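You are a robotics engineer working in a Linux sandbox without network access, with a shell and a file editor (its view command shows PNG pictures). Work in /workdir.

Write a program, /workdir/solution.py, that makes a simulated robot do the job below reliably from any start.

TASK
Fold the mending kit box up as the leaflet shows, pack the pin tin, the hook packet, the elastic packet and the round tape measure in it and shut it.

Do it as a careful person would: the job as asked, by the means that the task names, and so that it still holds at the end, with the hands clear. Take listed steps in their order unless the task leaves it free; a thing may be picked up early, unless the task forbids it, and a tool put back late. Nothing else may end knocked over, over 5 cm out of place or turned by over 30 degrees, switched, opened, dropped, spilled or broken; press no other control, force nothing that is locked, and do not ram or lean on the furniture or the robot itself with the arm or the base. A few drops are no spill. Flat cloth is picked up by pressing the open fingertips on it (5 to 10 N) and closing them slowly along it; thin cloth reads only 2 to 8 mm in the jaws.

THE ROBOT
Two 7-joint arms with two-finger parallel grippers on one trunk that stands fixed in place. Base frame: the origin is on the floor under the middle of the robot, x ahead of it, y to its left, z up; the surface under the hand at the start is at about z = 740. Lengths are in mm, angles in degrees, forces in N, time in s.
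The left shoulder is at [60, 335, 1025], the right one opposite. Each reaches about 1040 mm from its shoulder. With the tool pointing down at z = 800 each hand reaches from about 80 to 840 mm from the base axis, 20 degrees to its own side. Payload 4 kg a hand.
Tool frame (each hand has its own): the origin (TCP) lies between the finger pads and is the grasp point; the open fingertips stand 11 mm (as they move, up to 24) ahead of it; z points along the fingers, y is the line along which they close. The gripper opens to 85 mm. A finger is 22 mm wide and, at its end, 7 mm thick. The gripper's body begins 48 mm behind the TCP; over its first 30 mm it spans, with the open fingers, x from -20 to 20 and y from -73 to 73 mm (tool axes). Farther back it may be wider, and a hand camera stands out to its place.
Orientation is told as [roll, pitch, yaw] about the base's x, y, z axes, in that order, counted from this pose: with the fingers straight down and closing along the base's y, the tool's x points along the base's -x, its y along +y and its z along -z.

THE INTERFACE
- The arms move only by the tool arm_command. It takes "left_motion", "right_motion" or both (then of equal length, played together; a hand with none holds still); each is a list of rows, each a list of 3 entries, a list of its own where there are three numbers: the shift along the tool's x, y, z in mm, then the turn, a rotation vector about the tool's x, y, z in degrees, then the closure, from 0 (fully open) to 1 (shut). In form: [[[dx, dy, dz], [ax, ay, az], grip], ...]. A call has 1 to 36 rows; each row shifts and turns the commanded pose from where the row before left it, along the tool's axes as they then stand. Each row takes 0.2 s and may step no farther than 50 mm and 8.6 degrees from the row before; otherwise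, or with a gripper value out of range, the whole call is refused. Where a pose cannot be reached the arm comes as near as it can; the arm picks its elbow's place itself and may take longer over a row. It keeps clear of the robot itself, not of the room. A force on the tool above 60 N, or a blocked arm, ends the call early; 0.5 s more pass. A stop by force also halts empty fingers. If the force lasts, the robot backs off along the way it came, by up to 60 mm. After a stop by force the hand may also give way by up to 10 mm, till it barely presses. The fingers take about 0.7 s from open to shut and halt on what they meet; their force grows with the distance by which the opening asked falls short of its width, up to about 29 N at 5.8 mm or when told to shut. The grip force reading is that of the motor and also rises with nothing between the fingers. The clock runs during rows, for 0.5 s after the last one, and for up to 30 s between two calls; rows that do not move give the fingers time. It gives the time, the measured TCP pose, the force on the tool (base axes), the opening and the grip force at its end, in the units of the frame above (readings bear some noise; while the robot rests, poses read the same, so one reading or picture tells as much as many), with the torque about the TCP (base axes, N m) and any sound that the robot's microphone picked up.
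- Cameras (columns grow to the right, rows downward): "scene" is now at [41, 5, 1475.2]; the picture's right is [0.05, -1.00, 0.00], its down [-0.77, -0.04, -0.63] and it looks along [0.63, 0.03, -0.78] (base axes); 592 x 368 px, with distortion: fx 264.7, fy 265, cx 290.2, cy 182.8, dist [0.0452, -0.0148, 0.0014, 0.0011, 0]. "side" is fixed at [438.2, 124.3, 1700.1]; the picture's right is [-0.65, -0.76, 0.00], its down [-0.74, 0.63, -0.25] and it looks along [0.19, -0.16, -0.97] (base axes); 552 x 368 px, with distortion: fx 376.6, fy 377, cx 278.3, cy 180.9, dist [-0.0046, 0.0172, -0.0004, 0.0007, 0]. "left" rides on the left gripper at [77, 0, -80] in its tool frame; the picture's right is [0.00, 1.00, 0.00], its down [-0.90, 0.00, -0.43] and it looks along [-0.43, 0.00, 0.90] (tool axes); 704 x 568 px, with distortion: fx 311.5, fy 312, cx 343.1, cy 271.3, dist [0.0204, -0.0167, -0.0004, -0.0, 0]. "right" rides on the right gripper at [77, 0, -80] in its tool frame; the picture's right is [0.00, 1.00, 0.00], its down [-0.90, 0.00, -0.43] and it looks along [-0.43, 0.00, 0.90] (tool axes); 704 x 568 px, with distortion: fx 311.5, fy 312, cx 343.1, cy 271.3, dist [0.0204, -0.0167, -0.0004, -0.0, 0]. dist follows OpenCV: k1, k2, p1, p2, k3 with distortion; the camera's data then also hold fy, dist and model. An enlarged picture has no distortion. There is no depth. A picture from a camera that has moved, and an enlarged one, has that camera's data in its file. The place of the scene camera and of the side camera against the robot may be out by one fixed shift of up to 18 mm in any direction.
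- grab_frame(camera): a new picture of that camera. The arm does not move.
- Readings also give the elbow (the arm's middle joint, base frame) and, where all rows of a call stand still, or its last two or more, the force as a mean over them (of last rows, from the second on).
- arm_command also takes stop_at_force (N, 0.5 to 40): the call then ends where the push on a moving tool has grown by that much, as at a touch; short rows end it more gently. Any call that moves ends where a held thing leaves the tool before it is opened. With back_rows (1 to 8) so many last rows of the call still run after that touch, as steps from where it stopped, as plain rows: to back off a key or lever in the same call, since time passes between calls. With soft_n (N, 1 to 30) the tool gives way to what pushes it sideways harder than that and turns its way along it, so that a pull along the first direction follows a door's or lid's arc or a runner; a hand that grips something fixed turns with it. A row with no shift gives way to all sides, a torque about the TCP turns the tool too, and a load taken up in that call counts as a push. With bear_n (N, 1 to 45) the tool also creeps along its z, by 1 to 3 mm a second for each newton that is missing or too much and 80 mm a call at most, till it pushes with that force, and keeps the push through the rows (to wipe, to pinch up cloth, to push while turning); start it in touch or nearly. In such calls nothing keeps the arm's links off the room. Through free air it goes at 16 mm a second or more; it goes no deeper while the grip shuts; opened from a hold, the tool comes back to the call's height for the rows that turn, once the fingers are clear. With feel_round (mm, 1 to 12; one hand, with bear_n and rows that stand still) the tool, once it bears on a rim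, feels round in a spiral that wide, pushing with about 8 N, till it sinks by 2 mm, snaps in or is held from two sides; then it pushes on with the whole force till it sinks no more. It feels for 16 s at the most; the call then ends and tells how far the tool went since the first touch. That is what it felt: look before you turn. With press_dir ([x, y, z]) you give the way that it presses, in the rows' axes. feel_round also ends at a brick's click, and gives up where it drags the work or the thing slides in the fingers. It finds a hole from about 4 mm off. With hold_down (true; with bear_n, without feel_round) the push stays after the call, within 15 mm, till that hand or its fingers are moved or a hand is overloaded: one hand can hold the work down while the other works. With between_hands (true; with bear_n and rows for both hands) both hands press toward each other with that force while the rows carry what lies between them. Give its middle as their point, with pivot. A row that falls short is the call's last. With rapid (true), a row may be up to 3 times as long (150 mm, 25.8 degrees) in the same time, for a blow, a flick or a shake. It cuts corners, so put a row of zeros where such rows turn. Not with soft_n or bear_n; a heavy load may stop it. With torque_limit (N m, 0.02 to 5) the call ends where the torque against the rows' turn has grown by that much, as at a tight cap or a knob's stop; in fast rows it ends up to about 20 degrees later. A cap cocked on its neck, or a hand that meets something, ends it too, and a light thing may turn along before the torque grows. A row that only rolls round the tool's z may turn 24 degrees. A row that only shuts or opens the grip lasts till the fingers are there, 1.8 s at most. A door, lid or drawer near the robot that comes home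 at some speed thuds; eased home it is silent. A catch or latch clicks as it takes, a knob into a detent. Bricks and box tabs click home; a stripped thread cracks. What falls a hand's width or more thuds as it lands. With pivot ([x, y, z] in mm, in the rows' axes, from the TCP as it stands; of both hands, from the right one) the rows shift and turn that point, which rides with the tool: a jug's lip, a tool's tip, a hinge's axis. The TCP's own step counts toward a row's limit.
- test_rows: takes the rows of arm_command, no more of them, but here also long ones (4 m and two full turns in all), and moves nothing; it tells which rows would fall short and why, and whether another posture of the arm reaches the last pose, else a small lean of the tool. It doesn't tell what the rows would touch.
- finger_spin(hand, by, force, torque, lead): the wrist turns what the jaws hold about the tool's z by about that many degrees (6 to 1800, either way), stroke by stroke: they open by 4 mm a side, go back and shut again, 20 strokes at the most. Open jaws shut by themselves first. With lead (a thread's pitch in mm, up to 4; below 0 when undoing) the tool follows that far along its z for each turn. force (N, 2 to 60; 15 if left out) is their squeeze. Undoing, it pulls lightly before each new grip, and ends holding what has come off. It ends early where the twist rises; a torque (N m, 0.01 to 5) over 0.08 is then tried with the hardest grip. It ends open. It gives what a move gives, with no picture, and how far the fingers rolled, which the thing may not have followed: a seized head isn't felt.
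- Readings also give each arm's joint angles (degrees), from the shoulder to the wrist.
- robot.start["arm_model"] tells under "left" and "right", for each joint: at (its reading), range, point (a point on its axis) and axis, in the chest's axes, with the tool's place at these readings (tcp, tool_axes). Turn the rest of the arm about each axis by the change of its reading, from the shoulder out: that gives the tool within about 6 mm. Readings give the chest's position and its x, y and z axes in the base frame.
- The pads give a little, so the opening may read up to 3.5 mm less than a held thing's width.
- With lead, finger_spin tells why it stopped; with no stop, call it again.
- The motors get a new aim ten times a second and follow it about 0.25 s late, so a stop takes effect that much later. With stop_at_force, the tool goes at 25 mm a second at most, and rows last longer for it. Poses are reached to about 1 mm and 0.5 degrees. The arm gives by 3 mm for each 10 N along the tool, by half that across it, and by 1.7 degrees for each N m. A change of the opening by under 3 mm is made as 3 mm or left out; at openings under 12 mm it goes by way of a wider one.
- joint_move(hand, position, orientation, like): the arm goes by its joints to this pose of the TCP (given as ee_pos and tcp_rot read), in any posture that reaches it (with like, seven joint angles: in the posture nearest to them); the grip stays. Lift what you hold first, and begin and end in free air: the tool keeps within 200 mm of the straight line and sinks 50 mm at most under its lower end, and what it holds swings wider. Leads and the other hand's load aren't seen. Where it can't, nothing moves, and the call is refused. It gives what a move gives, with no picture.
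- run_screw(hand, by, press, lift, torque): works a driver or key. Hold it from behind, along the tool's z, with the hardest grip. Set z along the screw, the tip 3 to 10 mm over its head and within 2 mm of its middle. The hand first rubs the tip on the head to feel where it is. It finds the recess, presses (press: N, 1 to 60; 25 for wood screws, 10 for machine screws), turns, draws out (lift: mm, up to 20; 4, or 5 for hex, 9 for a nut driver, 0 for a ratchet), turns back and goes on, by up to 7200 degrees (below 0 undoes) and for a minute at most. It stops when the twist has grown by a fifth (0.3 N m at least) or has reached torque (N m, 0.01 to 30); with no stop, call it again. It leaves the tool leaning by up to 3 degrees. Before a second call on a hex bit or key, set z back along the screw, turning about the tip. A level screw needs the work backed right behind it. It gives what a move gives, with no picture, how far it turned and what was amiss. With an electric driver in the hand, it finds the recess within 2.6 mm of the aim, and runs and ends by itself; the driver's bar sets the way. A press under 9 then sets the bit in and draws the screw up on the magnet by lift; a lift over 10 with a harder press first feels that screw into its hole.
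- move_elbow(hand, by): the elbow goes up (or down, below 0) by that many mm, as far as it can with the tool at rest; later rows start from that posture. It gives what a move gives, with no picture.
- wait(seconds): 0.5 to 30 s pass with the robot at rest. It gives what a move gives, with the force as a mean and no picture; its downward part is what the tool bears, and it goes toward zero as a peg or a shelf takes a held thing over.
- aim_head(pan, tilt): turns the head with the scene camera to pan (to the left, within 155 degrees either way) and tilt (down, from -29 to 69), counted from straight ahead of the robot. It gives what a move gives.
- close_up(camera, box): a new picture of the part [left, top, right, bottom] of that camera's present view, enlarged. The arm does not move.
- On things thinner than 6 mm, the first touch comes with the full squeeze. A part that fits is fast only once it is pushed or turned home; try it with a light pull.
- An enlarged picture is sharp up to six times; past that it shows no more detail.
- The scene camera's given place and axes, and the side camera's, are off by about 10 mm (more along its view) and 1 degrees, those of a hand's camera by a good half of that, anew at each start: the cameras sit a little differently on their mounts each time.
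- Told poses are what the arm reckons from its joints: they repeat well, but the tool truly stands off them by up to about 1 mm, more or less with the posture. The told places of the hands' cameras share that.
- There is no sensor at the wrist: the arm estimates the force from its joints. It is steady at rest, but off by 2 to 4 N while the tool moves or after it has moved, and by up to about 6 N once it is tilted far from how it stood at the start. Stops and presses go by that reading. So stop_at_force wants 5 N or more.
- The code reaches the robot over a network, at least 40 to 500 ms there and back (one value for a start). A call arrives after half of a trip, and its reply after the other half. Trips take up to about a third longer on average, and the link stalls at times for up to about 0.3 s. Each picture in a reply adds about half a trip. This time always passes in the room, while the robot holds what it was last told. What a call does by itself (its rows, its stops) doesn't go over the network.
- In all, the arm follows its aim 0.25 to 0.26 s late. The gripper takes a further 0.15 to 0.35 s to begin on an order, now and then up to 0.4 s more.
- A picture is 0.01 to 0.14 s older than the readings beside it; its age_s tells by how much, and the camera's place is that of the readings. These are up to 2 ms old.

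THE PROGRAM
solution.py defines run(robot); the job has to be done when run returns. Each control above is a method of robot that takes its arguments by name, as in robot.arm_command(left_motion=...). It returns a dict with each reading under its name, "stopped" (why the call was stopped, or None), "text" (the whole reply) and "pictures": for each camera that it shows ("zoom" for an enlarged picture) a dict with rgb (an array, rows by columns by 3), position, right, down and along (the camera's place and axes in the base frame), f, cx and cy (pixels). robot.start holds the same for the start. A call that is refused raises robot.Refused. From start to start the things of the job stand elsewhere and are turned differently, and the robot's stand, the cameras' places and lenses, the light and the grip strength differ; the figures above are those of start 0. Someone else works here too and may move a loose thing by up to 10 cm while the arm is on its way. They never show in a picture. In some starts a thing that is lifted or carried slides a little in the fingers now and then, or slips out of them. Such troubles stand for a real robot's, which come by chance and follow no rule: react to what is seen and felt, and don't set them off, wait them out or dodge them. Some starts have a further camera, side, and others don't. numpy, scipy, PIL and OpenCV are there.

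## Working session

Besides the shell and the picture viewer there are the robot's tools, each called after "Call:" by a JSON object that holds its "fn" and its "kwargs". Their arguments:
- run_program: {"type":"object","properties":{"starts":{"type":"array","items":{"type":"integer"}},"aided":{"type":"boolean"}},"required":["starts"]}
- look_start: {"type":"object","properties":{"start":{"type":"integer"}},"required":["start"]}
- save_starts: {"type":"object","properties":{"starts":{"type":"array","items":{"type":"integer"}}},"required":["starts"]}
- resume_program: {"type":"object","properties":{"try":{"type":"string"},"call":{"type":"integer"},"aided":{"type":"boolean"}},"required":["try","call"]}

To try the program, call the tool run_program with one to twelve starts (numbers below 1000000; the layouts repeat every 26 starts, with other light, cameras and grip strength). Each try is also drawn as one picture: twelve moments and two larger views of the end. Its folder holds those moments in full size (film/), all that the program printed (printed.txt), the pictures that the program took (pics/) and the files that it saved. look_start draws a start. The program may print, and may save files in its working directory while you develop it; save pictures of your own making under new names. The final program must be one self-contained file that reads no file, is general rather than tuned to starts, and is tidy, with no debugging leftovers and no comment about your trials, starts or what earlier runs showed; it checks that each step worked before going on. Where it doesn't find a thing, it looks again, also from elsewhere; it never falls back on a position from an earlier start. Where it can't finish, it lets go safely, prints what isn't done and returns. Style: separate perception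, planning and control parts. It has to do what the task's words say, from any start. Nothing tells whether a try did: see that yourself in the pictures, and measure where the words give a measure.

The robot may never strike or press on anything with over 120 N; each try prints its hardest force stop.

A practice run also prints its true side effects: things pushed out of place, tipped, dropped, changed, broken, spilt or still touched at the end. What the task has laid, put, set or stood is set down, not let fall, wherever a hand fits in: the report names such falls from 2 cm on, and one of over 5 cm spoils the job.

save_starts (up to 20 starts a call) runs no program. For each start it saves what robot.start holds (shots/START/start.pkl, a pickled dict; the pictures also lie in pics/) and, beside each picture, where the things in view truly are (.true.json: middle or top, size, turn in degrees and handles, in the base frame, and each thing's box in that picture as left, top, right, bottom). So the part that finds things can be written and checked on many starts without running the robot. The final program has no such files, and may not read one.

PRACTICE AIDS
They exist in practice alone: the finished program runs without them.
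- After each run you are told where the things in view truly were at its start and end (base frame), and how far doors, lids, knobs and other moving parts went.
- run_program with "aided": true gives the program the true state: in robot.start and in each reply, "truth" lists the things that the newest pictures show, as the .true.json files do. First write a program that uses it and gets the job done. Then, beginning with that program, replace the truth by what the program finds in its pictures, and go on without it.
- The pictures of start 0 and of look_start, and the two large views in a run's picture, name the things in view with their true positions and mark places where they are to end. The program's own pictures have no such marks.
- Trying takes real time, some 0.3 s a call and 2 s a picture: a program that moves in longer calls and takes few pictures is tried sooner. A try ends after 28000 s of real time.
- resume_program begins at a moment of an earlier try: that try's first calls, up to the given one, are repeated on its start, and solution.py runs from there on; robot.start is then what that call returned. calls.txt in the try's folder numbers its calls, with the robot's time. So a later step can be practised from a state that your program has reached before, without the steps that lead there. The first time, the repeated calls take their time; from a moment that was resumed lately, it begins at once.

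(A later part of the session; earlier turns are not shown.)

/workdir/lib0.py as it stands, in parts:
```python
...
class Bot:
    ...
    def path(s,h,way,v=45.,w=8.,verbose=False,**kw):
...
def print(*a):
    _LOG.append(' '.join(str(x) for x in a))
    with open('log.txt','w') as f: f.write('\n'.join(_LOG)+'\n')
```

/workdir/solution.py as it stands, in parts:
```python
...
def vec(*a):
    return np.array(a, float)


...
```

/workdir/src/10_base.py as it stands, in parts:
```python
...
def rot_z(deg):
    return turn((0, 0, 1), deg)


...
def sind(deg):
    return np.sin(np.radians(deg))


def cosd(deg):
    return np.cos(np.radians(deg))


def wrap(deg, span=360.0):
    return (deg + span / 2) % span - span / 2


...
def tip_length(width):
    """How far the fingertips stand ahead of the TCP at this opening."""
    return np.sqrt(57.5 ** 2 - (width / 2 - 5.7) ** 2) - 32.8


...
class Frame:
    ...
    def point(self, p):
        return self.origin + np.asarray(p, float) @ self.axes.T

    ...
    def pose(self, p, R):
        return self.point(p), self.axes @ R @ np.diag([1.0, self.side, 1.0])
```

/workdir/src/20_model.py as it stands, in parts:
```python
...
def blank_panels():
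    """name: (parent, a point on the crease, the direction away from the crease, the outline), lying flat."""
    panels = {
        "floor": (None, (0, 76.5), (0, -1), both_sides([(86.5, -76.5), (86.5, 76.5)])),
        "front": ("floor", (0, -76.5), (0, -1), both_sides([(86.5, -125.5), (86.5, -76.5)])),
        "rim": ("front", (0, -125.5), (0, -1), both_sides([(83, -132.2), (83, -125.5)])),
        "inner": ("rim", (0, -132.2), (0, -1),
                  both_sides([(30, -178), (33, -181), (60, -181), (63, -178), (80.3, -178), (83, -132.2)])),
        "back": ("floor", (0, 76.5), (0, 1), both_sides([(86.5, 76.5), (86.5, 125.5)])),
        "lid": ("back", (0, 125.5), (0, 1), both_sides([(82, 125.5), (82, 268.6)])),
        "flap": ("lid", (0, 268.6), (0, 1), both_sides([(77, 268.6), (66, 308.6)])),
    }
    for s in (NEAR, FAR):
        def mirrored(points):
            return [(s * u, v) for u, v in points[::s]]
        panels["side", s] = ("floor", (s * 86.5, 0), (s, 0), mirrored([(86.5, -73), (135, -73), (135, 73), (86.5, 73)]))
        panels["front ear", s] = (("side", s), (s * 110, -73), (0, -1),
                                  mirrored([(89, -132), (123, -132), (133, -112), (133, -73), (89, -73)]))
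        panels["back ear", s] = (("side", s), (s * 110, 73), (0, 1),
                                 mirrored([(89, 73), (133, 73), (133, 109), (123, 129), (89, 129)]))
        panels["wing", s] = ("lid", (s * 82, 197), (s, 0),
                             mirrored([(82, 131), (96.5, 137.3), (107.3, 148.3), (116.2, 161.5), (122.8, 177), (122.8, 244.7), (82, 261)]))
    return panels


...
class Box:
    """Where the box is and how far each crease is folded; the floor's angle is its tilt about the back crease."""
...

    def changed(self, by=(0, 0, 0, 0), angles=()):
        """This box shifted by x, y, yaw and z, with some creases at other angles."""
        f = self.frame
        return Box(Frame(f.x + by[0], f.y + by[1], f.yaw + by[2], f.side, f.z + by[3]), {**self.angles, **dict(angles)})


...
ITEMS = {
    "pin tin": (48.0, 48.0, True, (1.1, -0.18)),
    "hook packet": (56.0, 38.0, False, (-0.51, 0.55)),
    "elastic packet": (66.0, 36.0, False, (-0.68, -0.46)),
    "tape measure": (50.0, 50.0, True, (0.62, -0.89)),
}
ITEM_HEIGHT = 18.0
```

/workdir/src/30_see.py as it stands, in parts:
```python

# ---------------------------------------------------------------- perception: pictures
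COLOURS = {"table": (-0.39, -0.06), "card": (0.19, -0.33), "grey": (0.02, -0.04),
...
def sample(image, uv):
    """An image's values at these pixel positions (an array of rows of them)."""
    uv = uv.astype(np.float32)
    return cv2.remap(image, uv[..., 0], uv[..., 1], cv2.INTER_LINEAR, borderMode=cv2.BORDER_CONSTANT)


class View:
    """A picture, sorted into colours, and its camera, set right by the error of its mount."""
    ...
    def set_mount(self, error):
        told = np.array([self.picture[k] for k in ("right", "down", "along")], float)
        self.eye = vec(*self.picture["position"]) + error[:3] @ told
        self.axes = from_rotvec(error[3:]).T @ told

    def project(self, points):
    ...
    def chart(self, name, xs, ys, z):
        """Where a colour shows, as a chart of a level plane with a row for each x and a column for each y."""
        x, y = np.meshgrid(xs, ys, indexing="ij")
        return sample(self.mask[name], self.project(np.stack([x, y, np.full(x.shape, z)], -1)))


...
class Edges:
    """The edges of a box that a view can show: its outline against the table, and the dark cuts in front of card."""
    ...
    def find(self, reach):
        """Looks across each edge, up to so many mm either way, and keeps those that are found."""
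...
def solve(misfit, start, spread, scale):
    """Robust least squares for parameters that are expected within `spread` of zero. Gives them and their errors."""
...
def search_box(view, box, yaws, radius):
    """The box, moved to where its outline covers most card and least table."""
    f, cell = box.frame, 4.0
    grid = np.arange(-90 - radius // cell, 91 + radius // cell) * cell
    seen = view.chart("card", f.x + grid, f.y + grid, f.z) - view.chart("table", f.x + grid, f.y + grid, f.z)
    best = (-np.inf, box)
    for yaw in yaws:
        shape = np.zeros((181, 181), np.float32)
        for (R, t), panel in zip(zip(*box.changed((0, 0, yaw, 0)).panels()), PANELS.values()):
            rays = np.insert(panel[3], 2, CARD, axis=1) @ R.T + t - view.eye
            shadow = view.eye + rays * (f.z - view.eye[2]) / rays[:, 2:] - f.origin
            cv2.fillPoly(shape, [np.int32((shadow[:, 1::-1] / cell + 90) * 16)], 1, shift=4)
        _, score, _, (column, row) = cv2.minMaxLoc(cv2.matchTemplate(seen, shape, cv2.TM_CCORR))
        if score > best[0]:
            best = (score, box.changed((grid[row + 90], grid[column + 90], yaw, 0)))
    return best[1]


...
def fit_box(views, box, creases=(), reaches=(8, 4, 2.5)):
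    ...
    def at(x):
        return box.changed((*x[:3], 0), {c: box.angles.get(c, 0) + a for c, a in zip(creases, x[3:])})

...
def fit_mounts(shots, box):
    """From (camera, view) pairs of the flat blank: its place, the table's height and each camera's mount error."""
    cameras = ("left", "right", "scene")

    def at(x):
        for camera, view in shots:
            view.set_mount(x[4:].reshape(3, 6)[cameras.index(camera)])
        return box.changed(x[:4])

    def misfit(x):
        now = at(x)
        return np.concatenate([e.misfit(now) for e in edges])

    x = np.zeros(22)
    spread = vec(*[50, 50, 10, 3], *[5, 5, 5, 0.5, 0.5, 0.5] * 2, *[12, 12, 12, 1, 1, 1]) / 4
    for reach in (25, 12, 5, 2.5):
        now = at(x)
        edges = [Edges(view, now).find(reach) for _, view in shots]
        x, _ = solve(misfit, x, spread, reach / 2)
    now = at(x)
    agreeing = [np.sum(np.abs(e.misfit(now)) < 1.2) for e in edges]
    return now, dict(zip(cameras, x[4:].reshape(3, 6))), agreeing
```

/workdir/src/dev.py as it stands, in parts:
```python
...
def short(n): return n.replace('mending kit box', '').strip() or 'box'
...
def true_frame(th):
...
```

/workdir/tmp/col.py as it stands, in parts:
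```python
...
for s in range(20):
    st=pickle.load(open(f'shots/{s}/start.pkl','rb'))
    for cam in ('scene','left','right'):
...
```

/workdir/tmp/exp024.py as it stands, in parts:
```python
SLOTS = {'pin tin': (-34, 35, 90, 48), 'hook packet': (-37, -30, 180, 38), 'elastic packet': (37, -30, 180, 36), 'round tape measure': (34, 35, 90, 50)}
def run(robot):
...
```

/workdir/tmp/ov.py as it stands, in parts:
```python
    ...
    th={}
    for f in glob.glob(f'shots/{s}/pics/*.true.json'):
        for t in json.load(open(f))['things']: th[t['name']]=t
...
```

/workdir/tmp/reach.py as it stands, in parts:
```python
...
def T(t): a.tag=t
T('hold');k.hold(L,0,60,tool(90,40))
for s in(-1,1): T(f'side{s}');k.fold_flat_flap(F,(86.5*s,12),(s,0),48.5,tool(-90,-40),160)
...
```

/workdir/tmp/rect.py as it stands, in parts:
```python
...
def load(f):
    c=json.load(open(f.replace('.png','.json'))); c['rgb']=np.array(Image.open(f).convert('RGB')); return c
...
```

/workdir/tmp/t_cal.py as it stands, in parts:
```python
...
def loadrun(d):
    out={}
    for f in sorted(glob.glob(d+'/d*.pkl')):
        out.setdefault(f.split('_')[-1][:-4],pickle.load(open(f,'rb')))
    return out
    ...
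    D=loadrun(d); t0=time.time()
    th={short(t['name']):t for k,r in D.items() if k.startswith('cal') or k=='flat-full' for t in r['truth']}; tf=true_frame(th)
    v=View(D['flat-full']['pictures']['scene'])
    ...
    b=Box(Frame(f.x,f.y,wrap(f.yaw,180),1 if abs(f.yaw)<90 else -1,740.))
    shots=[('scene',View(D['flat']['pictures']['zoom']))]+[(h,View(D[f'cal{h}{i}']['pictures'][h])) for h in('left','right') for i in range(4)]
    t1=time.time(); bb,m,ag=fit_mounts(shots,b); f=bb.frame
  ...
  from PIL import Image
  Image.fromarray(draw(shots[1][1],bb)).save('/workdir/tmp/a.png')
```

View /workdir/tmp/b.png

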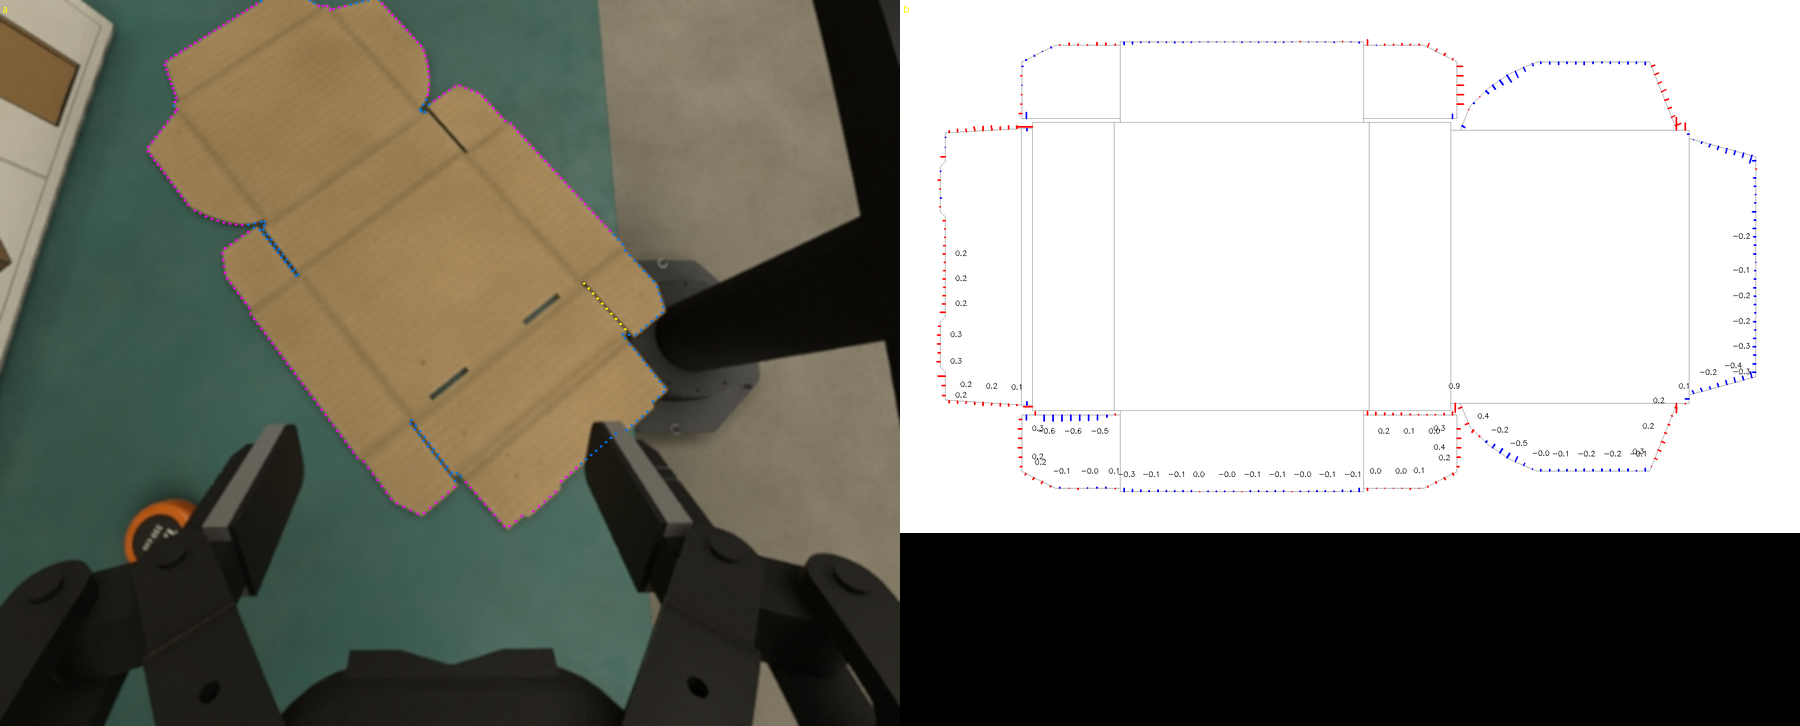

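```bash
cd /workdir && python3 - <<'E'
s=open('src/20_model.py').read()
s=s.replace("(96.5, 137.3), (107.3, 148.3), (116.2, 161.5), (122.8, 177), (122.8, 244.7), (82, 261)","(96.5, 137.3), (107.1, 148.5), (115.7, 161.8), (122.8, 177.5), (122.8, 244.9), (82, 261.5)")
s=s.replace("(66, 308.6)","(66, 308.3)").replace("(133, 109), (123, 129), (89, 129)","(133, 109.5), (123, 129.4), (89, 129.4)")
open('src/20_model.py','w').write(s)
s=open('src/30_see.py').read()
s=s.replace("its place, the table's height and each camera's mount error","its place and each camera's mount error")
s=s.replace("x[4:].reshape(3, 6)","x[3:].reshape(3, 6)").replace("return box.changed(x[:4])","return box.changed(x[:3])").replace("np.zeros(22)","np.zeros(21)").replace("[50, 50, 10, 3]","[50, 50, 10]")
s=s.replace("box.changed((*x[:3], 0), ","box.changed(x[:3], ").replace("(0, 0, yaw, 0)","(0, 0, yaw)").replace("grid[column + 90], yaw, 0)","grid[column + 90], yaw)")
s+='''
# ---------------------------------------------------------------- perception: the table and the things on it
TABLE_X, TABLE_Y = np.arange(200.0, 1100.0, 4.0), np.arange(-800.0, 801.0, 4.0)


def table_top(view, z):
    """The part of the table's chart (TABLE_X by TABLE_Y) that lies within the table's outline."""
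    bare = cv2.morphologyEx(np.uint8(view.chart("table", TABLE_X, TABLE_Y, z) > 0.5), cv2.MORPH_OPEN, np.ones((5, 5)))
    return cv2.fillConvexPoly(np.zeros_like(bare), cv2.convexHull(cv2.findNonZero(bare)), 1)


def near_edge(views, z):
    """The x of the table's near edge, from views taken above the table."""
    xs, ys = np.arange(200.0, 700.0), np.arange(-400.0, 401.0, 4.0)
    edges = []
    for view in views:
        table, grey = (view.chart(name, xs, ys, z) > 0.5 for name in ("table", "grey"))
        for column in range(len(ys)):
            row = np.argmax(np.convolve(table[:, column], np.ones(10))[9:] == 10)
            if row > 10 and grey[row - 10:row, column].sum() > 6 and xs[row] < view.eye[0]:
                edges.append(xs[row])
    return np.percentile(edges, 25) if len(edges) > 10 else None


def far_limit(view, z):
    """The x at which something that stands behind the work, like the leaflet, begins."""
    hidden = np.uint8(view.chart("grey", TABLE_X, TABLE_Y, z) > 0.5)
    hidden[(TABLE_X < 640)[:, None] | (np.abs(TABLE_Y) > 330)] = 0
    joined = cv2.morphologyEx(hidden, cv2.MORPH_CLOSE, np.ones((3, 3)))
    _, labels, stats, _ = cv2.connectedComponentsWithStats(joined)
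    big = [s[cv2.CC_STAT_TOP] for s in stats[1:] if s[cv2.CC_STAT_AREA] > 600]
    return TABLE_X[min(big, default=-1)]


def item_shape(name, pose, z):
    """Points that span the coloured part of an item that lies at (x, y, yaw)."""
    length, width, is_round, _ = ITEMS[name]
    if is_round:
        ring = np.array([(cosd(a), sind(a)) for a in range(0, 360, 10)])
        layers = [(length / 2 - 2.5, ITEM_HEIGHT)] if name == "pin tin" else [(length / 2 - 0.7, 2), (length / 2 - 0.7, 16)]
    else:
        ring = vec((1, 1), (1, -1), (-1, -1), (-1, 1)) * (length, width) / 2 @ rot_z(pose[2])[:2, :2].T
        layers = [(1, 1), (1, ITEM_HEIGHT)]
    return np.vstack([np.insert(ring * size + pose[:2], 2, z + up, axis=1) for size, up in layers])


def find_item(view, name, z, where):
    """An item's (x, y, yaw) and how far (mm) its outline is from the expected one; `where` charts the places to try."""
    colour = view.chart(name, TABLE_X, TABLE_Y, z + ITEM_HEIGHT) * where
    _, amount, _, (column, row) = cv2.minMaxLoc(cv2.boxFilter(colour, -1, (15, 15), normalize=False))
    if amount < 14:
        return None, np.inf
    grid = np.arange(-62, 62.1, 0.5)
    xs, ys = TABLE_X[row] + grid, TABLE_Y[column] + grid
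    mask = np.uint8(view.chart(name, xs, ys, z + ITEM_HEIGHT) > 0.5)
    _, labels, stats, _ = cv2.connectedComponentsWithStats(cv2.dilate(mask, np.ones((9, 9))))
    rows, columns = np.nonzero(mask & np.isin(labels, np.flatnonzero(stats[:, cv2.CC_STAT_AREA] > 700)))
    if len(rows) < 600:
        return None, np.inf
    spot = np.c_[xs[rows], ys[columns]]
    ways = np.array([(cosd(a), sind(a)) for a in range(0, 360, 10)]).T
    extent = (spot @ ways).max(axis=0)
    middle = spot.mean(axis=0)

    def misfit(x):
        rays = item_shape(name, x[:3] + (*middle, 0), z) - view.eye
        shadow = view.eye[:2] + rays[:, :2] * (z + ITEM_HEIGHT - view.eye[2]) / rays[:, 2:]
        return (shadow @ ways).max(axis=0) + x[3] - extent

    fits = [solve(misfit, solve(misfit, (0, 0, yaw, 0), (30, 30, 900, 0.3), 8)[0], (30, 30, 900, 0.3), 2)[0]
            for yaw in ((0,) if ITEMS[name][2] else (-60, 0, 60))]
    best = min(fits, key=lambda x: np.abs(misfit(x)).mean())
    return best[:3] + (*middle, 0), np.abs(misfit(best)).mean()

'''
open('src/30_see.py','w').write(s)
s=open('src/20_model.py').read()
s=s.replace("by=(0, 0, 0, 0)","by=(0, 0, 0)").replace("x, y, yaw and z, with","x, y and yaw, with").replace("f.z + by[3]","f.z")
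open('src/20_model.py','w').write(s)
E
python3 tmp/t_cal.py runs/033_start18 runs/033_start2 runs/033_start7 | grep -v "^  "
cat > tmp/t_item.py <<'E'
import sys; sys.path.insert(0,'/workdir/tmp')
from t_cal import *
import json
for s in range(20):
    st=pickle.load(open(f'shots/{s}/start.pkl','rb')); th={}
    for f in glob.glob(f'shots/{s}/pics/*.true.json'):
        for t in json.load(open(f))['things']: th[t['name'].replace('round ','')]=t
    out=f'{s:2d}'
    for cam in ('scene','left','right'):
        v=View(st['pictures'][cam]); top=table_top(v,740)
        if cam=='scene': out+=f' far {far_limit(v,740):.0f}'
        out+=' |'
        for n in ITEMS:
            p,q=find_item(v,n,740,top)
            if p is not None: out+=f" {n[0]}{np.linalg.norm(p[:2]-th[n]['centre'][:2]):.0f}"+('' if ITEMS[n][2] else f"/{wrap(p[2]-th[n]['yaw'],180):.0f}")+f"({q:.1f})"
    print(out)
for d in glob.glob('runs/033*'):
    D=loadrun(d); th={short(t['name']):t for k,r in D.items() if k.startswith('cal') or k=='flat-full' for t in r['truth']}; tf=true_frame(th)
    shots=[('scene',View(D['flat']['pictures']['zoom']))]+[(h,View(D[f'cal{h}{i}']['pictures'][h])) for h in('left','right') for i in range(4)]
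    bb,m,ag=fit_mounts(shots,Box(tf)); v=View(D['flat-full']['pictures']['scene'],m['scene'])
    print(d,'edge',[near_edge([w],740) for c,w in shots[1:]],far_limit(v,740))
    for n in ITEMS:
        t=th[n.replace('tape','round tape')]; o=[]
        for w in [v]+[w for c,w in shots[1:]]:
            p,q=find_item(w,n,740,table_top(v,740))
            if p is not None: o.append(f"{(p[:2]-t['centre'][:2]).round(1)}"+('' if ITEMS[n][2] else f"/{wrap(p[2]-t['yaw'],180):.0f}")+f"({q:.1f})")
        print('  ',n,*o)
E
python3 tmp/t_item.py
```

```text
runs/033_start18 coarse [24.  14.9  2.4] fine [-0.66 -0.16  0.39  0.  ] [250, 176, 181, 161, 223, 182, 169, 174, 232] 1.5 3.1
runs/033_start2 coarse [-9.5 -8.2  0.4] fine [ 0.34  0.96 -0.24  0.  ] [307, 169, 253, 201, 246, 171, 249, 191, 273] 1.5 2.9
runs/033_start7 coarse [-17.3  -5.3  -2.4] fine [-0.35  0.17 -0.06  0.  ] [284, 197, 176, 184, 218, 152, 127, 188, 259] 1.3 3.0
 0 far 844 | p24(0.7) h24/-3(3.6) e24/-1(5.3) t28(6.3) | h4/2(2.1) e2/1(0.6) t3(0.5) | p13(0.5) h16/-1(1.3) t20(1.2)
 1 far 740 | p42(1.6) h36/-2(3.4) e30/-22(4.7) t24(2.6) | e3/5(5.3) t2(0.3) | p7(6.1) h5/-0(0.3)
 2 far 640 | p11(0.6) h10/-1(4.0) e8/-4(1.8) t11(2.9) | e2/-0(0.4) t3(0.3) | p10(0.7) h8/0(0.9) t4(4.3)
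 3 far 768 | p22(3.7) h23/-3(4.4) e21/-5(4.2) t23(5.0) | e5/-2(0.5) t6(0.4) | p2(0.2) h2/-0(0.4) t1084(12.5)
 4 far 640 | h35/-82(17.3) e36/27(4.5) t45(9.1) | p10(0.4) h42/-6(17.6) e9/1(1.6) t10(0.5) | p6(0.4) h36/-54(20.8) e14/-1(0.8) t1094(11.6)
 5 far 640 | p9(1.2) h12/-9(4.3) e19/-16(5.4) t467(26.0) | e2/-2(2.0) t7(0.8) | p2(0.5) h3/-1(0.6) t6(1.0)
 6 far 640 | p39(1.9) h42/-4(6.1) e39/-1(3.9) t43(4.8) | e8/2(0.3) t6(0.2) | p7(0.4) h8/-1(0.6) t1005(9.5)
 7 far 792 | p26(4.0) h46/-35(6.8) e16/-33(7.8) t17(6.2) | h2/4(1.2) e5/16(4.9) t4(0.9) | h10/0(0.9) t9(0.8)
 8 far 912 | p16(1.7) h20/-3(4.7) e17/0(3.9) t18(5.5) | e10/3(3.3) | p6(0.5) h5/-1(0.8) t1046(12.2)
 9 far 760 | p20(4.6) h19/-36(8.3) e18/17(5.9) t403(20.3) | e18/3(1.5) t28(1.4) | p7(0.4) h7/-2(5.7) t23(0.9)
10 far 740 | p37(1.2) h37/6(3.5) e30/27(9.0) t27(5.0) | e31/71(19.0) t10(0.5) | p7(0.5) h5/0(0.7) t936(12.9)
11 far 760 | p22(1.0) h24/-1(3.8) e18/10(5.7) t24(5.2) | h27/-0(5.1) e9/1(0.5) t14(0.3) | p3(0.3) h2/-2(0.6) t1(0.5)
12 far 640 | p35(0.8) h35/-8(6.5) e40/5(4.2) t47(3.4) | p7(4.6) e9/-0(0.3) t394(28.0) | p2(0.4) h5/-23(5.6) e7/1(0.8)
13 far 852 | p40(0.8) h34/-3(2.6) e71/1(1.6) t57(1.0) | e16/2(1.0) t9(0.2) | p5(0.5) h5/0(0.8) t1020(4.8)
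14 far 792 | p17(1.8) h16/-2(4.6) e14/-8(6.3) t11(4.5) | h12/62(7.4) e13/0(0.5) t12(0.3) | p8(0.3) h8/1(2.5) e6/7(2.2) t1068(7.0)
15 far 640 | p25(0.5) h23/14(4.6) e23/2(1.1) t24(3.7) | e5/-1(0.5) t4(0.4) | p3(0.3) h1/2(2.3)
16 far 808 | p17(0.8) h17/-0(4.4) e25/-27(6.5) t26(4.4) | e2/-1(0.2) t508(24.8) | p8(0.2) h10/-2(0.4) t1036(6.8)
17 far 712 | p31(0.6) h31/-16(6.5) e38/3(4.5) t42(4.9) | e6/4(1.9) t7(1.6) | p5(0.3) h3/-16(4.4) e7/-1(3.2) t7(1.5)
18 far 640 | p26(0.9) h34/3(4.2) e28/13(5.9) t21(2.6) | h12/0(2.4) e4/2(2.1) t5(0.2) | p6(0.4) h6/2(1.2) e13/11(4.2) t14(7.9)
19 far 852 | p9(1.3) h7/-13(6.8) e32/-29(7.6) t10(5.6) | e30/-33(10.7) t9(0.3) | p3(0.3) h2/-1(0.4) t1085(12.3)
runs/033_start7 edge [np.float64(442.0), np.float64(443.0), np.float64(440.0), None, np.float64(442.0), np.float64(442.0), np.float64(442.0), None] 888.0
   pin tin [0.5 5.4](1.3) [-0.5  1.1](0.8) [-0.   2.4](0.7)
   hook packet [-10.9  -4.2]/-40(6.2) [-4.8  0.6]/6(1.5)
   elastic packet [ 1.3 -3.3]/18(7.7) [0.6 0.4]/-1(6.2) [-0.7  0.5]/-11(5.2) [ 1.7 -3.3]/-2(3.2)
   tape measure [3.4 1. ](5.8) [-2.4  0.3](5.1) [-40.5 353. ](25.5) [ 322.4 -993.1](6.1) [-35.6  -3.2](12.8) [ -72.1 -985.4](4.6) [ -7.4 343.6](26.1)
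runs/033_start18 edge [np.float64(440.0), np.float64(442.0), None, None, np.float64(442.0), np.float64(441.0), None, None] 788.0
   pin tin [0.8 3.6](1.0) [0.6 0.6](0.5) [ 1.1 -0.7](0.7) [0.5 1.8](2.9) [0.4 2.4](0.4) [0.2 2.9](0.6) [1.2 1.9](5.6)
   hook packet [2.1 5.6]/-12(4.9) [-1.1  2.7]/-1(1.8) [0.5 1.6]/-1(0.6) [-13.    6.3]/-47(8.4) [-0.9  3.9]/1(4.6) [-0.1  3.5]/-1(0.7)
   elastic packet [-6.5 -8.2]/-26(6.1) [-2.6 -1.9]/-0(0.4) [-3.6 -5.4]/4(1.5) [-3.9 -1.6]/13(4.8) [-4.6 -3.8]/-0(0.7) [-2.1 -0.3]/-5(3.1) [-2.6 -2.7]/-3(1.4)
   tape measure [-0.1 -0.8](3.9) [-2.7 -2.8](0.4) [-2.9 -3.8](1.1) [208.3 333.7](15.8) [ 568.3 -992.2](15.5) [-2.4 -1.6](5.8) [ 158.4 -994.9](8.1) [277.9 330.3](23.0)
runs/033_start2 edge [np.float64(342.0), np.float64(342.0), np.float64(341.0), None, np.float64(343.0), np.float64(343.0), np.float64(341.0), None] 728.0
   pin tin [-0.4  3.4](0.6) [-1.   2.5](0.4) [-1.1  4. ](0.5) [-0.7  1.8](0.4) [-2.2  3.7](0.7) [-1.9  2.2](1.3)
   hook packet [0.8 2.9]/-3(3.7) [-0.8  3.7]/0(0.8) [ 6.2 25.2]/74(11.4) [ 4.7 16.6]/90(7.3) [-0.5  2. ]/-0(0.6) [-1.4  1.4]/5(3.6) [ 0.7 15.4]/-90(10.2)
   elastic packet [2.4 0.1]/2(2.3) [ 1.1 -0.9]/2(1.5) [ -0.5 -29.5]/17(25.0)
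   tape measure [2.7 0.5](2.1) [ -0.2 -27.1](9.7) [ -3.6 -27.5](10.3) [241.4 301.5](26.7) [  474.3 -1025.1](11.3) [ 1.2 -2.6](6.6) [331.6 301.9](22.2)
```

```bash
cd /workdir && cat > tmp/t2.py <<'E'
import sys; sys.path.insert(0,'/workdir/tmp')
from t_cal import *
from PIL import Image
rows=[]
for d in ('runs/033_start2','runs/033_start18'):
    D=loadrun(d); th={short(t['name']):t for k,r in D.items() if k.startswith('cal') or k=='flat-full' for t in r['truth']}; tf=true_frame(th)
    shots=[('scene',View(D['flat']['pictures']['zoom']))]+[(h,View(D[f'cal{h}{i}']['pictures'][h])) for h in('left','right') for i in range(4)]
    bb,m,ag=fit_mounts(shots,Box(tf)); row=[]
    t=th['pin tin']; print(t)
    for c,w in shots:
        # own camera pose from the true blank
        x=m[c].copy(); b=Box(tf)
        for reach in (5,2.5):
            w.set_mount(x); e=Edges(w,b).find(reach)
            def mis(x): w.set_mount(x); return e.misfit(b)
            x,_=solve(mis,x,[50]*6,1)
        w.set_mount(x)
        res=[]
        for n in ITEMS:
            p,q=find_item(w,n,740,1)
            if q<1: res.append((n[0],(p[:2]-th[n.replace('tape','round tape')]['centre'][:2]).round(1).tolist()))
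        print(c,(x-m[c]).round(2),res)
        uv=w.project(item_shape('pin tin',vec(*t['centre'][:2],0),740)); c0=uv.mean(0).astype(int)
        if 30<c0[0]<w.red.shape[1]-30 and 30<c0[1]<w.red.shape[0]-30:
            im=cv2.resize(w.picture['rgb'][c0[1]-30:c0[1]+30,c0[0]-30:c0[0]+30],None,fx=4,fy=4,interpolation=cv2.INTER_CUBIC)
            cv2.polylines(im,[np.int32((uv-c0+30.5)*4)],True,(255,255,0)); row.append(im)
    rows+=row[:3]
Image.fromarray(np.hstack(rows)).save('tmp/a.png')
E
python3 tmp/t2.py
```

```text
{'name': 'pin tin', 'centre': [477.0, -202.0, 749.0], 'size': [48.0, 48.0, 18.0], 'yaw': 44.0, 'tilt': 0, 'foot_top_z': [740.0, 758.0]}
scene [-2.95 -1.43 -0.88 -0.07  0.22 -0.24] []
left [-0.5  -1.41  0.88  0.13  0.1  -0.19] []
left [ 0.44 -1.49  0.54 -0.24  0.22 -0.18] [('p', [0.0, 0.4]), ('h', [-0.0, 1.0])]
left [ 0.48 -1.65 -0.17 -0.07 -0.02 -0.2 ] []
left [-1.51 -2.03  0.47 -0.3  -0.07 -0.13] [('p', [-0.2, 1.2])]
right [-1.17 -0.89 -0.42 -0.1   0.1  -0.26] []
right [-1.75  0.76 -0.3   0.07  0.24 -0.14] [('p', [-0.2, 1.2]), ('h', [-0.4, 1.4])]
right [ 0.04  0.1  -0.76 -0.02  0.15 -0.26] [('p', [0.0, 1.7])]
right [ 0.52 -0.43 -0.22 -0.09  0.03 -0.31] []
{'name': 'pin tin', 'centre': [554.0, -251.0, 749.0], 'size': [48.0, 48.0, 18.0], 'yaw': -57.0, 'tilt': 0, 'foot_top_z': [740.0, 758.0]}
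scene [ 3.25 -4.19  0.02 -0.22 -0.19  0.26] [('h', [-2.0, 2.2])]
left [-1.86  1.18  0.24  0.13  0.05  0.42] [('e', [0.1, -2.2]), ('t', [0.5, -2.3])]
left [-0.29 -1.35 -0.56  0.04 -0.19  0.32] [('p', [0.1, 2.4])]
left [-0.98  0.17  0.85  0.01 -0.18  0.37] []
left [-0.43  2.57  0.6   0.15  0.09  0.43] [('p', [0.2, 2.2]), ('h', [-1.3, 3.3]), ('e', [0.1, -1.8])]
right [ 2.27 -0.3  -0.36 -0.   -0.39  0.28] []
right [ 0.55 -2.17 -0.73 -0.24 -0.1   0.38] [('p', [-0.3, 1.9])]
right [ 2.8   0.02 -0.36 -0.05 -0.28  0.24] [('p', [0.1, 2.1])]
right [ 0.52 -0.93 -0.29 -0.16 -0.16  0.25] [('h', [-1.3, 2.4])]
```

View /workdir/tmp/a.png

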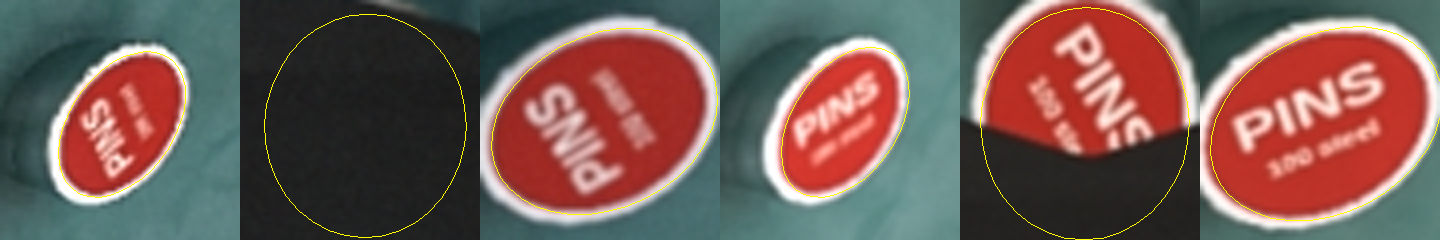

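```bash
cd /workdir && python3 - <<'E'
import json,glob,numpy as np
for s in range(20):
    th={}
    for f in glob.glob(f'shots/{s}/pics/*.true.json'):
        for t in json.load(open(f))['things']: th[t['name'].replace('mending kit box','').strip()]=t
    def d(a,b):
        return round(float(np.linalg.norm(np.subtract(th[a]['pivot'],th[b]['pivot']))),1) if a in th and b in th else None
    print(s,d('lid flap','inner wall'),d('lid flap','front wall'),d('left side','right side'),d('left lid wing','right lid wing'),d('front wall','back wall'),[th[k]['size'] if k in th else None for k in ('','lid flap','left side','inner wall','left lid wing')],[th[k]['size'][:2] for k in ('pin tin','hook packet','elastic packet','round tape measure')])
print(th['lid flap'])
E
```

```text
Traceback (most recent call last):
  File "<stdin>", line 8, in <module>
KeyError: 'size'
```

```bash
cd /workdir && python3 - <<'E'
import json,glob,numpy as np
for s in range(20):
    th={}
    for f in glob.glob(f'shots/{s}/pics/*.true.json'):
        for t in json.load(open(f))['things']: th[t['name'].replace('mending kit box','').strip()]=t
    def d(a,b,k='pivot'):
        return round(float(np.linalg.norm(np.subtract(th[a][k],th[b][k]))),1) if a in th and b in th else None
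    print(s,d('lid flap','inner wall'),d('lid flap','inner wall','centre'),d('left side','right side'),d('left side','right side','centre'),d('left lid wing','right lid wing'),d('front wall','back wall'),th['']['size'],[th[k]['size'][:2] for k in ('pin tin','hook packet','elastic packet','round tape measure')])
print(th['lid flap'])
E
```

```text
0 401.1 445.0 None None 164.5 None [173.0, 153.0, 3.0] [[48.0, 48.0], [56.0, 38.0], [66.0, 36.0], [50.0, 50.0]]
1 None None 173.5 222.5 None None [173.0, 153.0, 3.0] [[48.0, 48.0], [56.0, 38.0], [66.0, 36.0], [50.0, 50.0]]
2 401.1 446.0 None None None 153.2 [173.0, 153.0, 3.0] [[48.0, 48.0], [56.0, 38.0], [66.0, 36.0], [50.0, 50.0]]
3 401.0 445.9 None None None 153.2 [173.0, 153.0, 3.0] [[48.0, 48.0], [56.0, 38.0], [66.0, 36.0], [50.0, 50.0]]
4 401.0 445.0 None None None 153.0 [173.0, 153.0, 3.0] [[48.0, 48.0], [56.0, 38.0], [66.0, 36.0], [50.0, 50.0]]
5 400.7 444.9 None None None 152.6 [173.0, 153.0, 3.0] [[48.0, 48.0], [56.0, 38.0], [66.0, 36.0], [50.0, 50.0]]
6 400.9 444.9 None None None None [173.0, 153.0, 3.0] [[48.0, 48.0], [56.0, 38.0], [66.0, 36.0], [50.0, 50.0]]
7 None None 172.3 222.9 None None [173.0, 153.0, 3.0] [[48.0, 48.0], [56.0, 38.0], [66.0, 36.0], [50.0, 50.0]]
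8 None None 173.5 222.7 163.7 None [173.0, 153.0, 3.0] [[48.0, 48.0], [56.0, 38.0], [66.0, 36.0], [50.0, 50.0]]
9 400.2 444.6 None None 163.8 None [173.0, 153.0, 3.0] [[48.0, 48.0], [56.0, 38.0], [66.0, 36.0], [50.0, 50.0]]
10 400.3 445.2 None None 164.2 153.8 [173.0, 153.0, 3.0] [[48.0, 48.0], [56.0, 38.0], [66.0, 36.0], [50.0, 50.0]]
11 400.6 445.4 None None None 153.8 [173.0, 153.0, 3.0] [[48.0, 48.0], [56.0, 38.0], [66.0, 36.0], [50.0, 50.0]]
12 None None None None 163.6 153.6 [173.0, 153.0, 3.0] [[48.0, 48.0], [56.0, 38.0], [66.0, 36.0], [50.0, 50.0]]
13 401.2 445.4 None None None 153.8 [173.0, 153.0, 3.0] [[48.0, 48.0], [56.0, 38.0], [66.0, 36.0], [50.0, 50.0]]
14 400.7 445.8 None None 163.7 153.5 [173.0, 153.0, 3.0] [[48.0, 48.0], [56.0, 38.0], [66.0, 36.0], [50.0, 50.0]]
15 400.3 444.9 None None None 153.1 [173.0, 153.0, 3.0] [[48.0, 48.0], [56.0, 38.0], [66.0, 36.0], [50.0, 50.0]]
16 401.3 445.0 None None 164.0 None [173.0, 153.0, 3.0] [[48.0, 48.0], [56.0, 38.0], [66.0, 36.0], [50.0, 50.0]]
17 None None None None None None [173.0, 153.0, 3.0] [[48.0, 48.0], [56.0, 38.0], [66.0, 36.0], [50.0, 50.0]]
18 None None 173.1 223.0 164.5 None [173.0, 153.0, 3.0] [[48.0, 48.0], [56.0, 38.0], [66.0, 36.0], [50.0, 50.0]]
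19 400.9 445.9 None None 164.4 153.3 [173.0, 153.0, 3.0] [[48.0, 48.0], [56.0, 38.0], [66.0, 36.0], [50.0, 50.0]]
{'name': 'mending kit box lid flap', 'centre': [586.0, 295.0, 741.0], 'handles': [[587.0, 307.0, 741.0]], 'moves': 'turns', 'axis': [1.0, -0.06, 0.0], 'pivot': [585.0, 274.0, 741.0], 'now': 0.0, 'shut_open': [90.0, 0.0], 'box': [375, 201, 420, 309]}
```

```bash
cd /workdir && python3 - <<'E'
import json,glob,numpy as np
acc={}
for s in range(20):
    th={}
    for f in glob.glob(f'shots/{s}/pics/*.true.json'):
        for t in json.load(open(f))['things']: th[t['name'].replace('mending kit box','').strip()]=t
    a=np.radians(th['']['yaw']); R=np.array([[np.cos(a),-np.sin(a)],[np.sin(a),np.cos(a)]])
    for n,t in th.items():
        if 'pivot' in t: acc.setdefault(n,[]).append(np.r_[(np.array(t['centre'][:2])-t['pivot'][:2])@R,(np.array(t['handles'][0][:2])-t['pivot'][:2])@R,(np.array(t['pivot'][:2])-th['']['centre'][:2])@R])
for n,v in acc.items(): print(n,len(v),np.mean(v,0).round(1))
E
```

```text
Traceback (most recent call last):
  File "<stdin>", line 9, in <module>
KeyError: 'handles'
```

```bash
cd /workdir && python3 - <<'E'
import json,glob,numpy as np
acc={}
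for s in range(20):
    th={}
    for f in glob.glob(f'shots/{s}/pics/*.true.json'):
        for t in json.load(open(f))['things']: th[t['name'].replace('mending kit box','').strip()]=t
    a=np.radians(th['']['yaw']); R=np.array([[np.cos(a),-np.sin(a)],[np.sin(a),np.cos(a)]])
    for n,t in th.items():
        if 'pivot' in t: acc.setdefault(n,[]).append(np.r_[(np.array(t['centre'][:2])-t['pivot'][:2])@R,(np.array(t.get('handles',[t['pivot']])[0][:2])-t['pivot'][:2])@R,(np.array(t['pivot'][:2])-th['']['centre'][:2])@R])
for n,v in acc.items(): print(n,len(v),np.mean(v,0).round(1))
E
```

```text
lid 19 [ -0.2  71.6   0.    0.   -0.4 125.7]
back wall 16 [ 0.1 24.6  0.   0.  -0.2 76.8]
left lid wing 15 [-18.7   2.9 -33.1  14.3 -82.4 197.3]
lid flap 17 [-1.000e-01  2.020e+01 -1.000e-01  3.300e+01 -4.000e-01  2.686e+02]
right lid wing 13 [ 18.8   3.2  33.2  14.5  81.3 197.5]
left front ear 16 [   0.6  -29.4   10.7  -51.9 -111.6  -73.2]
left back ear 14 [   1.    27.3   10.6   48.3 -112.1   73.2]
right back ear 9 [ -0.7  27.6  -4.9  48.4 111.5  73.3]
inner wall 17 [   0.   -24.2   -0.   -40.3    0.2 -132.2]
wall top 17 [ 1.000e-01 -3.700e+00  0.000e+00  0.000e+00  1.000e-01 -1.254e+02]
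front wall 15 [ -0.1 -24.8   0.    0.    0.2 -76.4]
right front ear 7 [ -0.8 -29.4  -5.1 -52.2 111.9 -72.7]
left side 13 [-24.6  -0.    0.    0.  -86.6   0.2]
right side 7 [24.9 -0.1  0.   0.  86.4  0.1]
```

```bash
cd /workdir && cat > tmp/t2.py <<'E'
import sys; sys.path.insert(0,'/workdir/tmp')
from t_cal import *
acc={}
for d in ('runs/033_start2','runs/033_start18','runs/033_start7'):
    D=loadrun(d); th={short(t['name']):t for k,r in D.items() if k.startswith('cal') or k=='flat-full' for t in r['truth']}; tf=true_frame(th)
    shots=[('scene',View(D['flat']['pictures']['zoom']))]+[(h,View(D[f'cal{h}{i}']['pictures'][h])) for h in('left','right') for i in range(4)]
    bb,m,ag=fit_mounts(shots,Box(tf))
    for c,w in shots:
        x=m[c].copy(); b=Box(tf)
        for reach in (5,2.5):
            w.set_mount(x); e=Edges(w,b).find(reach)
            def mis(x): w.set_mount(x); return e.misfit(b)
            x,_=solve(mis,x,[50]*6,1)
        w.set_mount(x); s=np.arange(-9,9.01,.25)
        for ax,c0,lo,hi in [(1,-128.85,-70,70),(1,-76.5,-25,25),(1,76.5,-70,70),(1,125.5,-70,70),(1,268.6,-65,65),(0,86.5,-60,60),(0,-86.5,-60,60),(0,82,145,250),(0,-82,145,250)]:
            A,B=np.meshgrid(s+c0,np.arange(lo,hi,1.)); P=np.stack([A,B,A*0+3] if ax==0 else [B,A,A*0+3],-1)
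            uv=w.project(tf.point(P))
            if sample(w.mask['card'],uv).mean()<0.995: continue
            pr=sample(w.red,uv).mean(0); pr=np.linspace(pr[0],pr[-1],len(pr))-pr; wt=(pr-.3*pr.max()).clip(0)
            acc.setdefault((ax,c0),[]).append(wt@s/wt.sum())
for k,v in sorted(acc.items()): print(k,len(v),np.median(v).round(2),np.std(v).round(2))
E
python3 tmp/t2.py
```

```text
(0, -86.5) 26 0.17 0.18
(0, -82) 22 0.11 0.22
(0, 82) 22 -1.02 0.21
(0, 86.5) 25 -1.08 0.18
(1, -128.85) 21 0.13 0.42
(1, -76.5) 24 0.32 0.25
(1, 76.5) 27 -0.16 0.29
(1, 125.5) 27 -0.4 0.37
(1, 268.6) 17 -0.7 0.35
```

```bash
cd /workdir && python3 - <<'E'
s=open('src/20_model.py').read()
s=s.replace("[(83, -132.2), (83, -125.5)]","[(83.5, -132.2), (83.5, -125.5)]")
s=s.replace("[(30, -178), (33, -181), (60, -181), (63, -178), (80.3, -178), (83, -132.2)]","[(30, -178.6), (33, -181.6), (60, -181.6), (63, -178.6), (81, -178.6), (83.5, -132.2)]")
s=s.replace("[(77, 268.6), (66, 308.3)]","[(77.5, 268.6), (66.4, 308.9)]")
s=s.replace("(135, -73), (135, 73)","(136, -73), (136, 73)")
s=s.replace("[(89, -132), (123, -132), (133, -112), (133, -73), (89, -73)]","[(89.5, -132.6), (124, -132.6), (134, -112.5), (134, -73), (89.5, -73)]")
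s=s.replace("[(89, 73), (133, 73), (133, 109.5), (123, 129.4), (89, 129.4)]","[(89.5, 73), (134, 73), (134, 109.6), (124, 129.6), (89.5, 129.6)]")
s=s.replace("(96.5, 137.3), (107.1, 148.5), (115.7, 161.8), (122.8, 177.5), (122.8, 244.9), (82, 261.5)","(97.2, 137.5), (107.8, 148.7), (116.5, 162), (123.6, 177.8),\n                                       (123.6, 245.3), (82, 262.3)")
open('src/20_model.py','w').write(s)
E
python3 tmp/t_cal.py runs/033_start18 runs/033_start2 runs/033_start7 | grep -v "^   "; python3 tmp/t2.py;  python3 tmp/t_item.py | tail -15 | cut -c1-150
cat > tmp/keepout.py <<'E'
import sys; sys.path.insert(0,'/workdir/tmp')
from reach import *
def hand_pts(w):
    P=[]
    T=tip_length(w)
    for s in(-1,1):
        for x in(-11,11):
            P+=[(x,s*(w/2+7),T),(x,s*(w/2+9),T-38),(x,s*(w/2+22),T-45)]
            P+=[(x*1.6,s*(62+11*w/85),z) for z in(-50,-65,-80)]
    for y in(-25,25):
        P+=[(-55,y,-80),(-55,y,-120),(92,y,-65),(92,y,-95),(80,y*1.8,-125),(80,y*1.8,-170)]
    for a in range(0,360,45): P+=[(47*cosd(a),47*sind(a),z) for z in(-100,-200,-310)]
    return np.array(P)
rec=[]
def mv(ways,**k):
    for h,w in ways.items():
        for p,R,x in w:
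            if h in a.pos:
                for t in np.linspace(0,1,8): rec.append((a.tag,a.pos[h]+(p-a.pos[h])*t,R,x)) if np.allclose(R,a.rot[h],atol=.2) else 0
            rec.append((a.tag,p,R,x)); a.pos[h],a.rot[h],a.width[h]=p,R,x
a.move=mv
txt=open('/workdir/tmp/reach.py').read(); exec(txt[txt.index("T('hold')"):txt.index("SH=")])
out={}
for t,p,R,w in rec:
    Q=hand_pts(w)@R.T+p; Q=Q[Q[:,2]<25]
    if len(Q): out.setdefault(t,[]).append(Q)
for t,v in out.items():
    v=np.vstack(v); print(t,'u',v[:,0].min().round(),v[:,0].max().round(),'v',v[:,1].min().round(),v[:,1].max().round(),'z',v[:,2].min().round())
E
python3 tmp/keepout.py
```

```text
runs/033_start18 coarse [24.  14.9  2.4] fine [-0.63 -0.11  0.46  0.  ] [248, 176, 181, 158, 187, 178, 165, 172, 200] 1.5 3.1
  rms [0.47, 0.42, 0.66, 0.38, 0.89, 0.57, 0.54, 0.62, 0.79]
runs/033_start2 coarse [-9.5 -8.2  0.4] fine [ 0.34  0.51 -0.16  0.  ] [294, 166, 217, 184, 244, 187, 254, 181, 276] 1.5 3.0
  rms [0.5, 1.0, 0.86, 0.56, 0.94, 0.73, 0.52, 0.75, 0.5]
runs/033_start7 coarse [-17.3  -5.3  -2.4] fine [-0.05  0.01 -0.05  0.  ] [272, 198, 159, 172, 221, 153, 136, 188, 255] 1.4 2.9
  rms [0.44, 0.82, 0.73, 0.74, 0.88, 0.84, 0.59, 0.35, 0.57]
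(0, -86.5) 26 -0.55 0.37
(0, -82) 22 -0.46 0.42
(0, 82) 23 -0.64 0.36
(0, 86.5) 26 -0.57 0.27
(1, -128.85) 22 -0.29 0.47
(1, -76.5) 24 -0.1 0.48
(1, 76.5) 27 -0.09 0.61
(1, 125.5) 27 -0.19 0.64
(1, 268.6) 17 -0.2 0.49
runs/033_start7 edge [np.float64(442.0), np.float64(442.0), np.float64(439.0), None, np.float64(441.0), np.float64(442.0), np.float64(441.0), None] 88
   pin tin [0.5 4.5](1.2) [ 0.4 -0.6](0.8) [0.7 0.4](0.6)
   hook packet [-9.9 -5.1]/-40(6.1) [-3.5 -0.9]/6(1.6)
   elastic packet [ 1.3 -1.8]/17(7.4) [0.2 2.1]/-1(6.1) [-1.   2.9]/-11(4.9) [ 1.5 -1.5]/-2(3.2)
   tape measure [5.  2.2](5.7) [-0.9  1.3](5.1) [-37.7 358.9](26.1) [ 308.7 -983.9](12.1) [-34.6  -1.7](12.7) [ -71.3 -989.4](4.9) [ -4.9 347.4](26.3)
runs/033_start18 edge [np.float64(439.0), np.float64(442.0), None, None, np.float64(441.0), np.float64(440.0), None, None] 792.0
   pin tin [0.2 2.9](1.0) [ 0.9 -1. ](0.5) [ 1.7 -3.4](0.7) [0.3 0.7](2.8) [0.4 1. ](0.3) [0.3 1.6](0.6) [1.5 0.6](5.6)
   hook packet [2.5 4.9]/-12(5.0) [-0.   1.8]/-0(1.8) [ 2.3 -0.6]/-0(0.6) [-12.    5.2]/-47(8.3) [-0.1  2.7]/1(4.5) [0.8 2.7]/-1(0.6)
   elastic packet [-5.9 -6.9]/-26(6.1) [-2.4 -0.3]/-0(0.4) [-3.7 -3.9]/3(1.4) [-3.6 -0.4]/12(4.7) [-4.7 -2.7]/-0(0.6) [-2.3  1.1]/-5(3.1) [-2.3 -0.8]/
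   tape measure [-0.3 -0. ](3.6) [-3.1 -1.5](0.3) [-3.4 -2.5](1.0) [208.4 338. ](17.1) [ 574.5 -997.2](15.7) [-2.7 -0.5](5.7) [ 159.3 -997.4](8.4) [27
runs/033_start2 edge [np.float64(342.0), np.float64(342.0), np.float64(340.0), None, np.float64(342.75), np.float64(342.0), np.float64(340.0), None] 7
   pin tin [-0.4  2.2](0.6) [-0.8  0.4](0.4) [-0.8  0.9](0.4) [-0.2  0.4](0.4) [-1.9  1.8](0.7) [-1.6  0.8](1.2)
   hook packet [0.5 1.7]/-3(3.7) [-1.   1.8]/1(0.7) [ 4.6 21. ]/77(11.4) [ 4.1 15.5]/89(7.2) [-0.7  0.5]/-0(0.6) [-1.6  0.2]/5(3.4) [-0.  13.1]/-87(10
   elastic packet [5.  6.3]/2(2.1) [1.  1.9]/2(1.3) [ 25.9 -46.2]/70(24.9)
   tape measure [2.3 1.3](2.0) [ -0.3 -24.5](9.5) [ -3.7 -25.2](10.2) [154.8 303.2](26.0) [  480.5 -1032.9](10.9) [ 0.8 -1.2](6.6) [226.6 291.8](24.5)
hold u -7.0 7.0 v 43.0 60.0 z 2.0
side-1 u -155.0 -13.0 v -13.0 29.0 z -4.0
side1 u 13.0 155.0 v -13.0 29.0 z -5.0
fear-1 u -144.0 -29.0 v -131.0 -19.0 z 14.0
fear1 u 29.0 144.0 v -131.0 -19.0 z 14.0
hold2 u -7.0 7.0 v 13.0 60.0 z 2.0
raise u -11.0 11.0 v -197.0 -71.0 z -2.0
curl u -18.0 18.0 v -317.0 -250.0 z 15.0
lock u -11.0 11.0 v -169.0 -32.0 z 4.0
bear-1 u -144.0 -29.0 v 20.0 131.0 z 14.0
bear1 u 29.0 144.0 v 20.0 131.0 z 14.0
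back u -25.0 25.0 v -97.0 359.0 z 5.0
lay u -7.0 7.0 v 153.0 176.0 z 1.0
wing-1 u -143.0 -15.0 v 195.0 213.0 z -4.0
wing1 u 15.0 143.0 v 195.0 213.0 z -5.0
flap u -11.0 11.0 v 200.0 328.0 z -3.0
shut u -18.0 18.0 v -239.0 430.0 z -4.0
```

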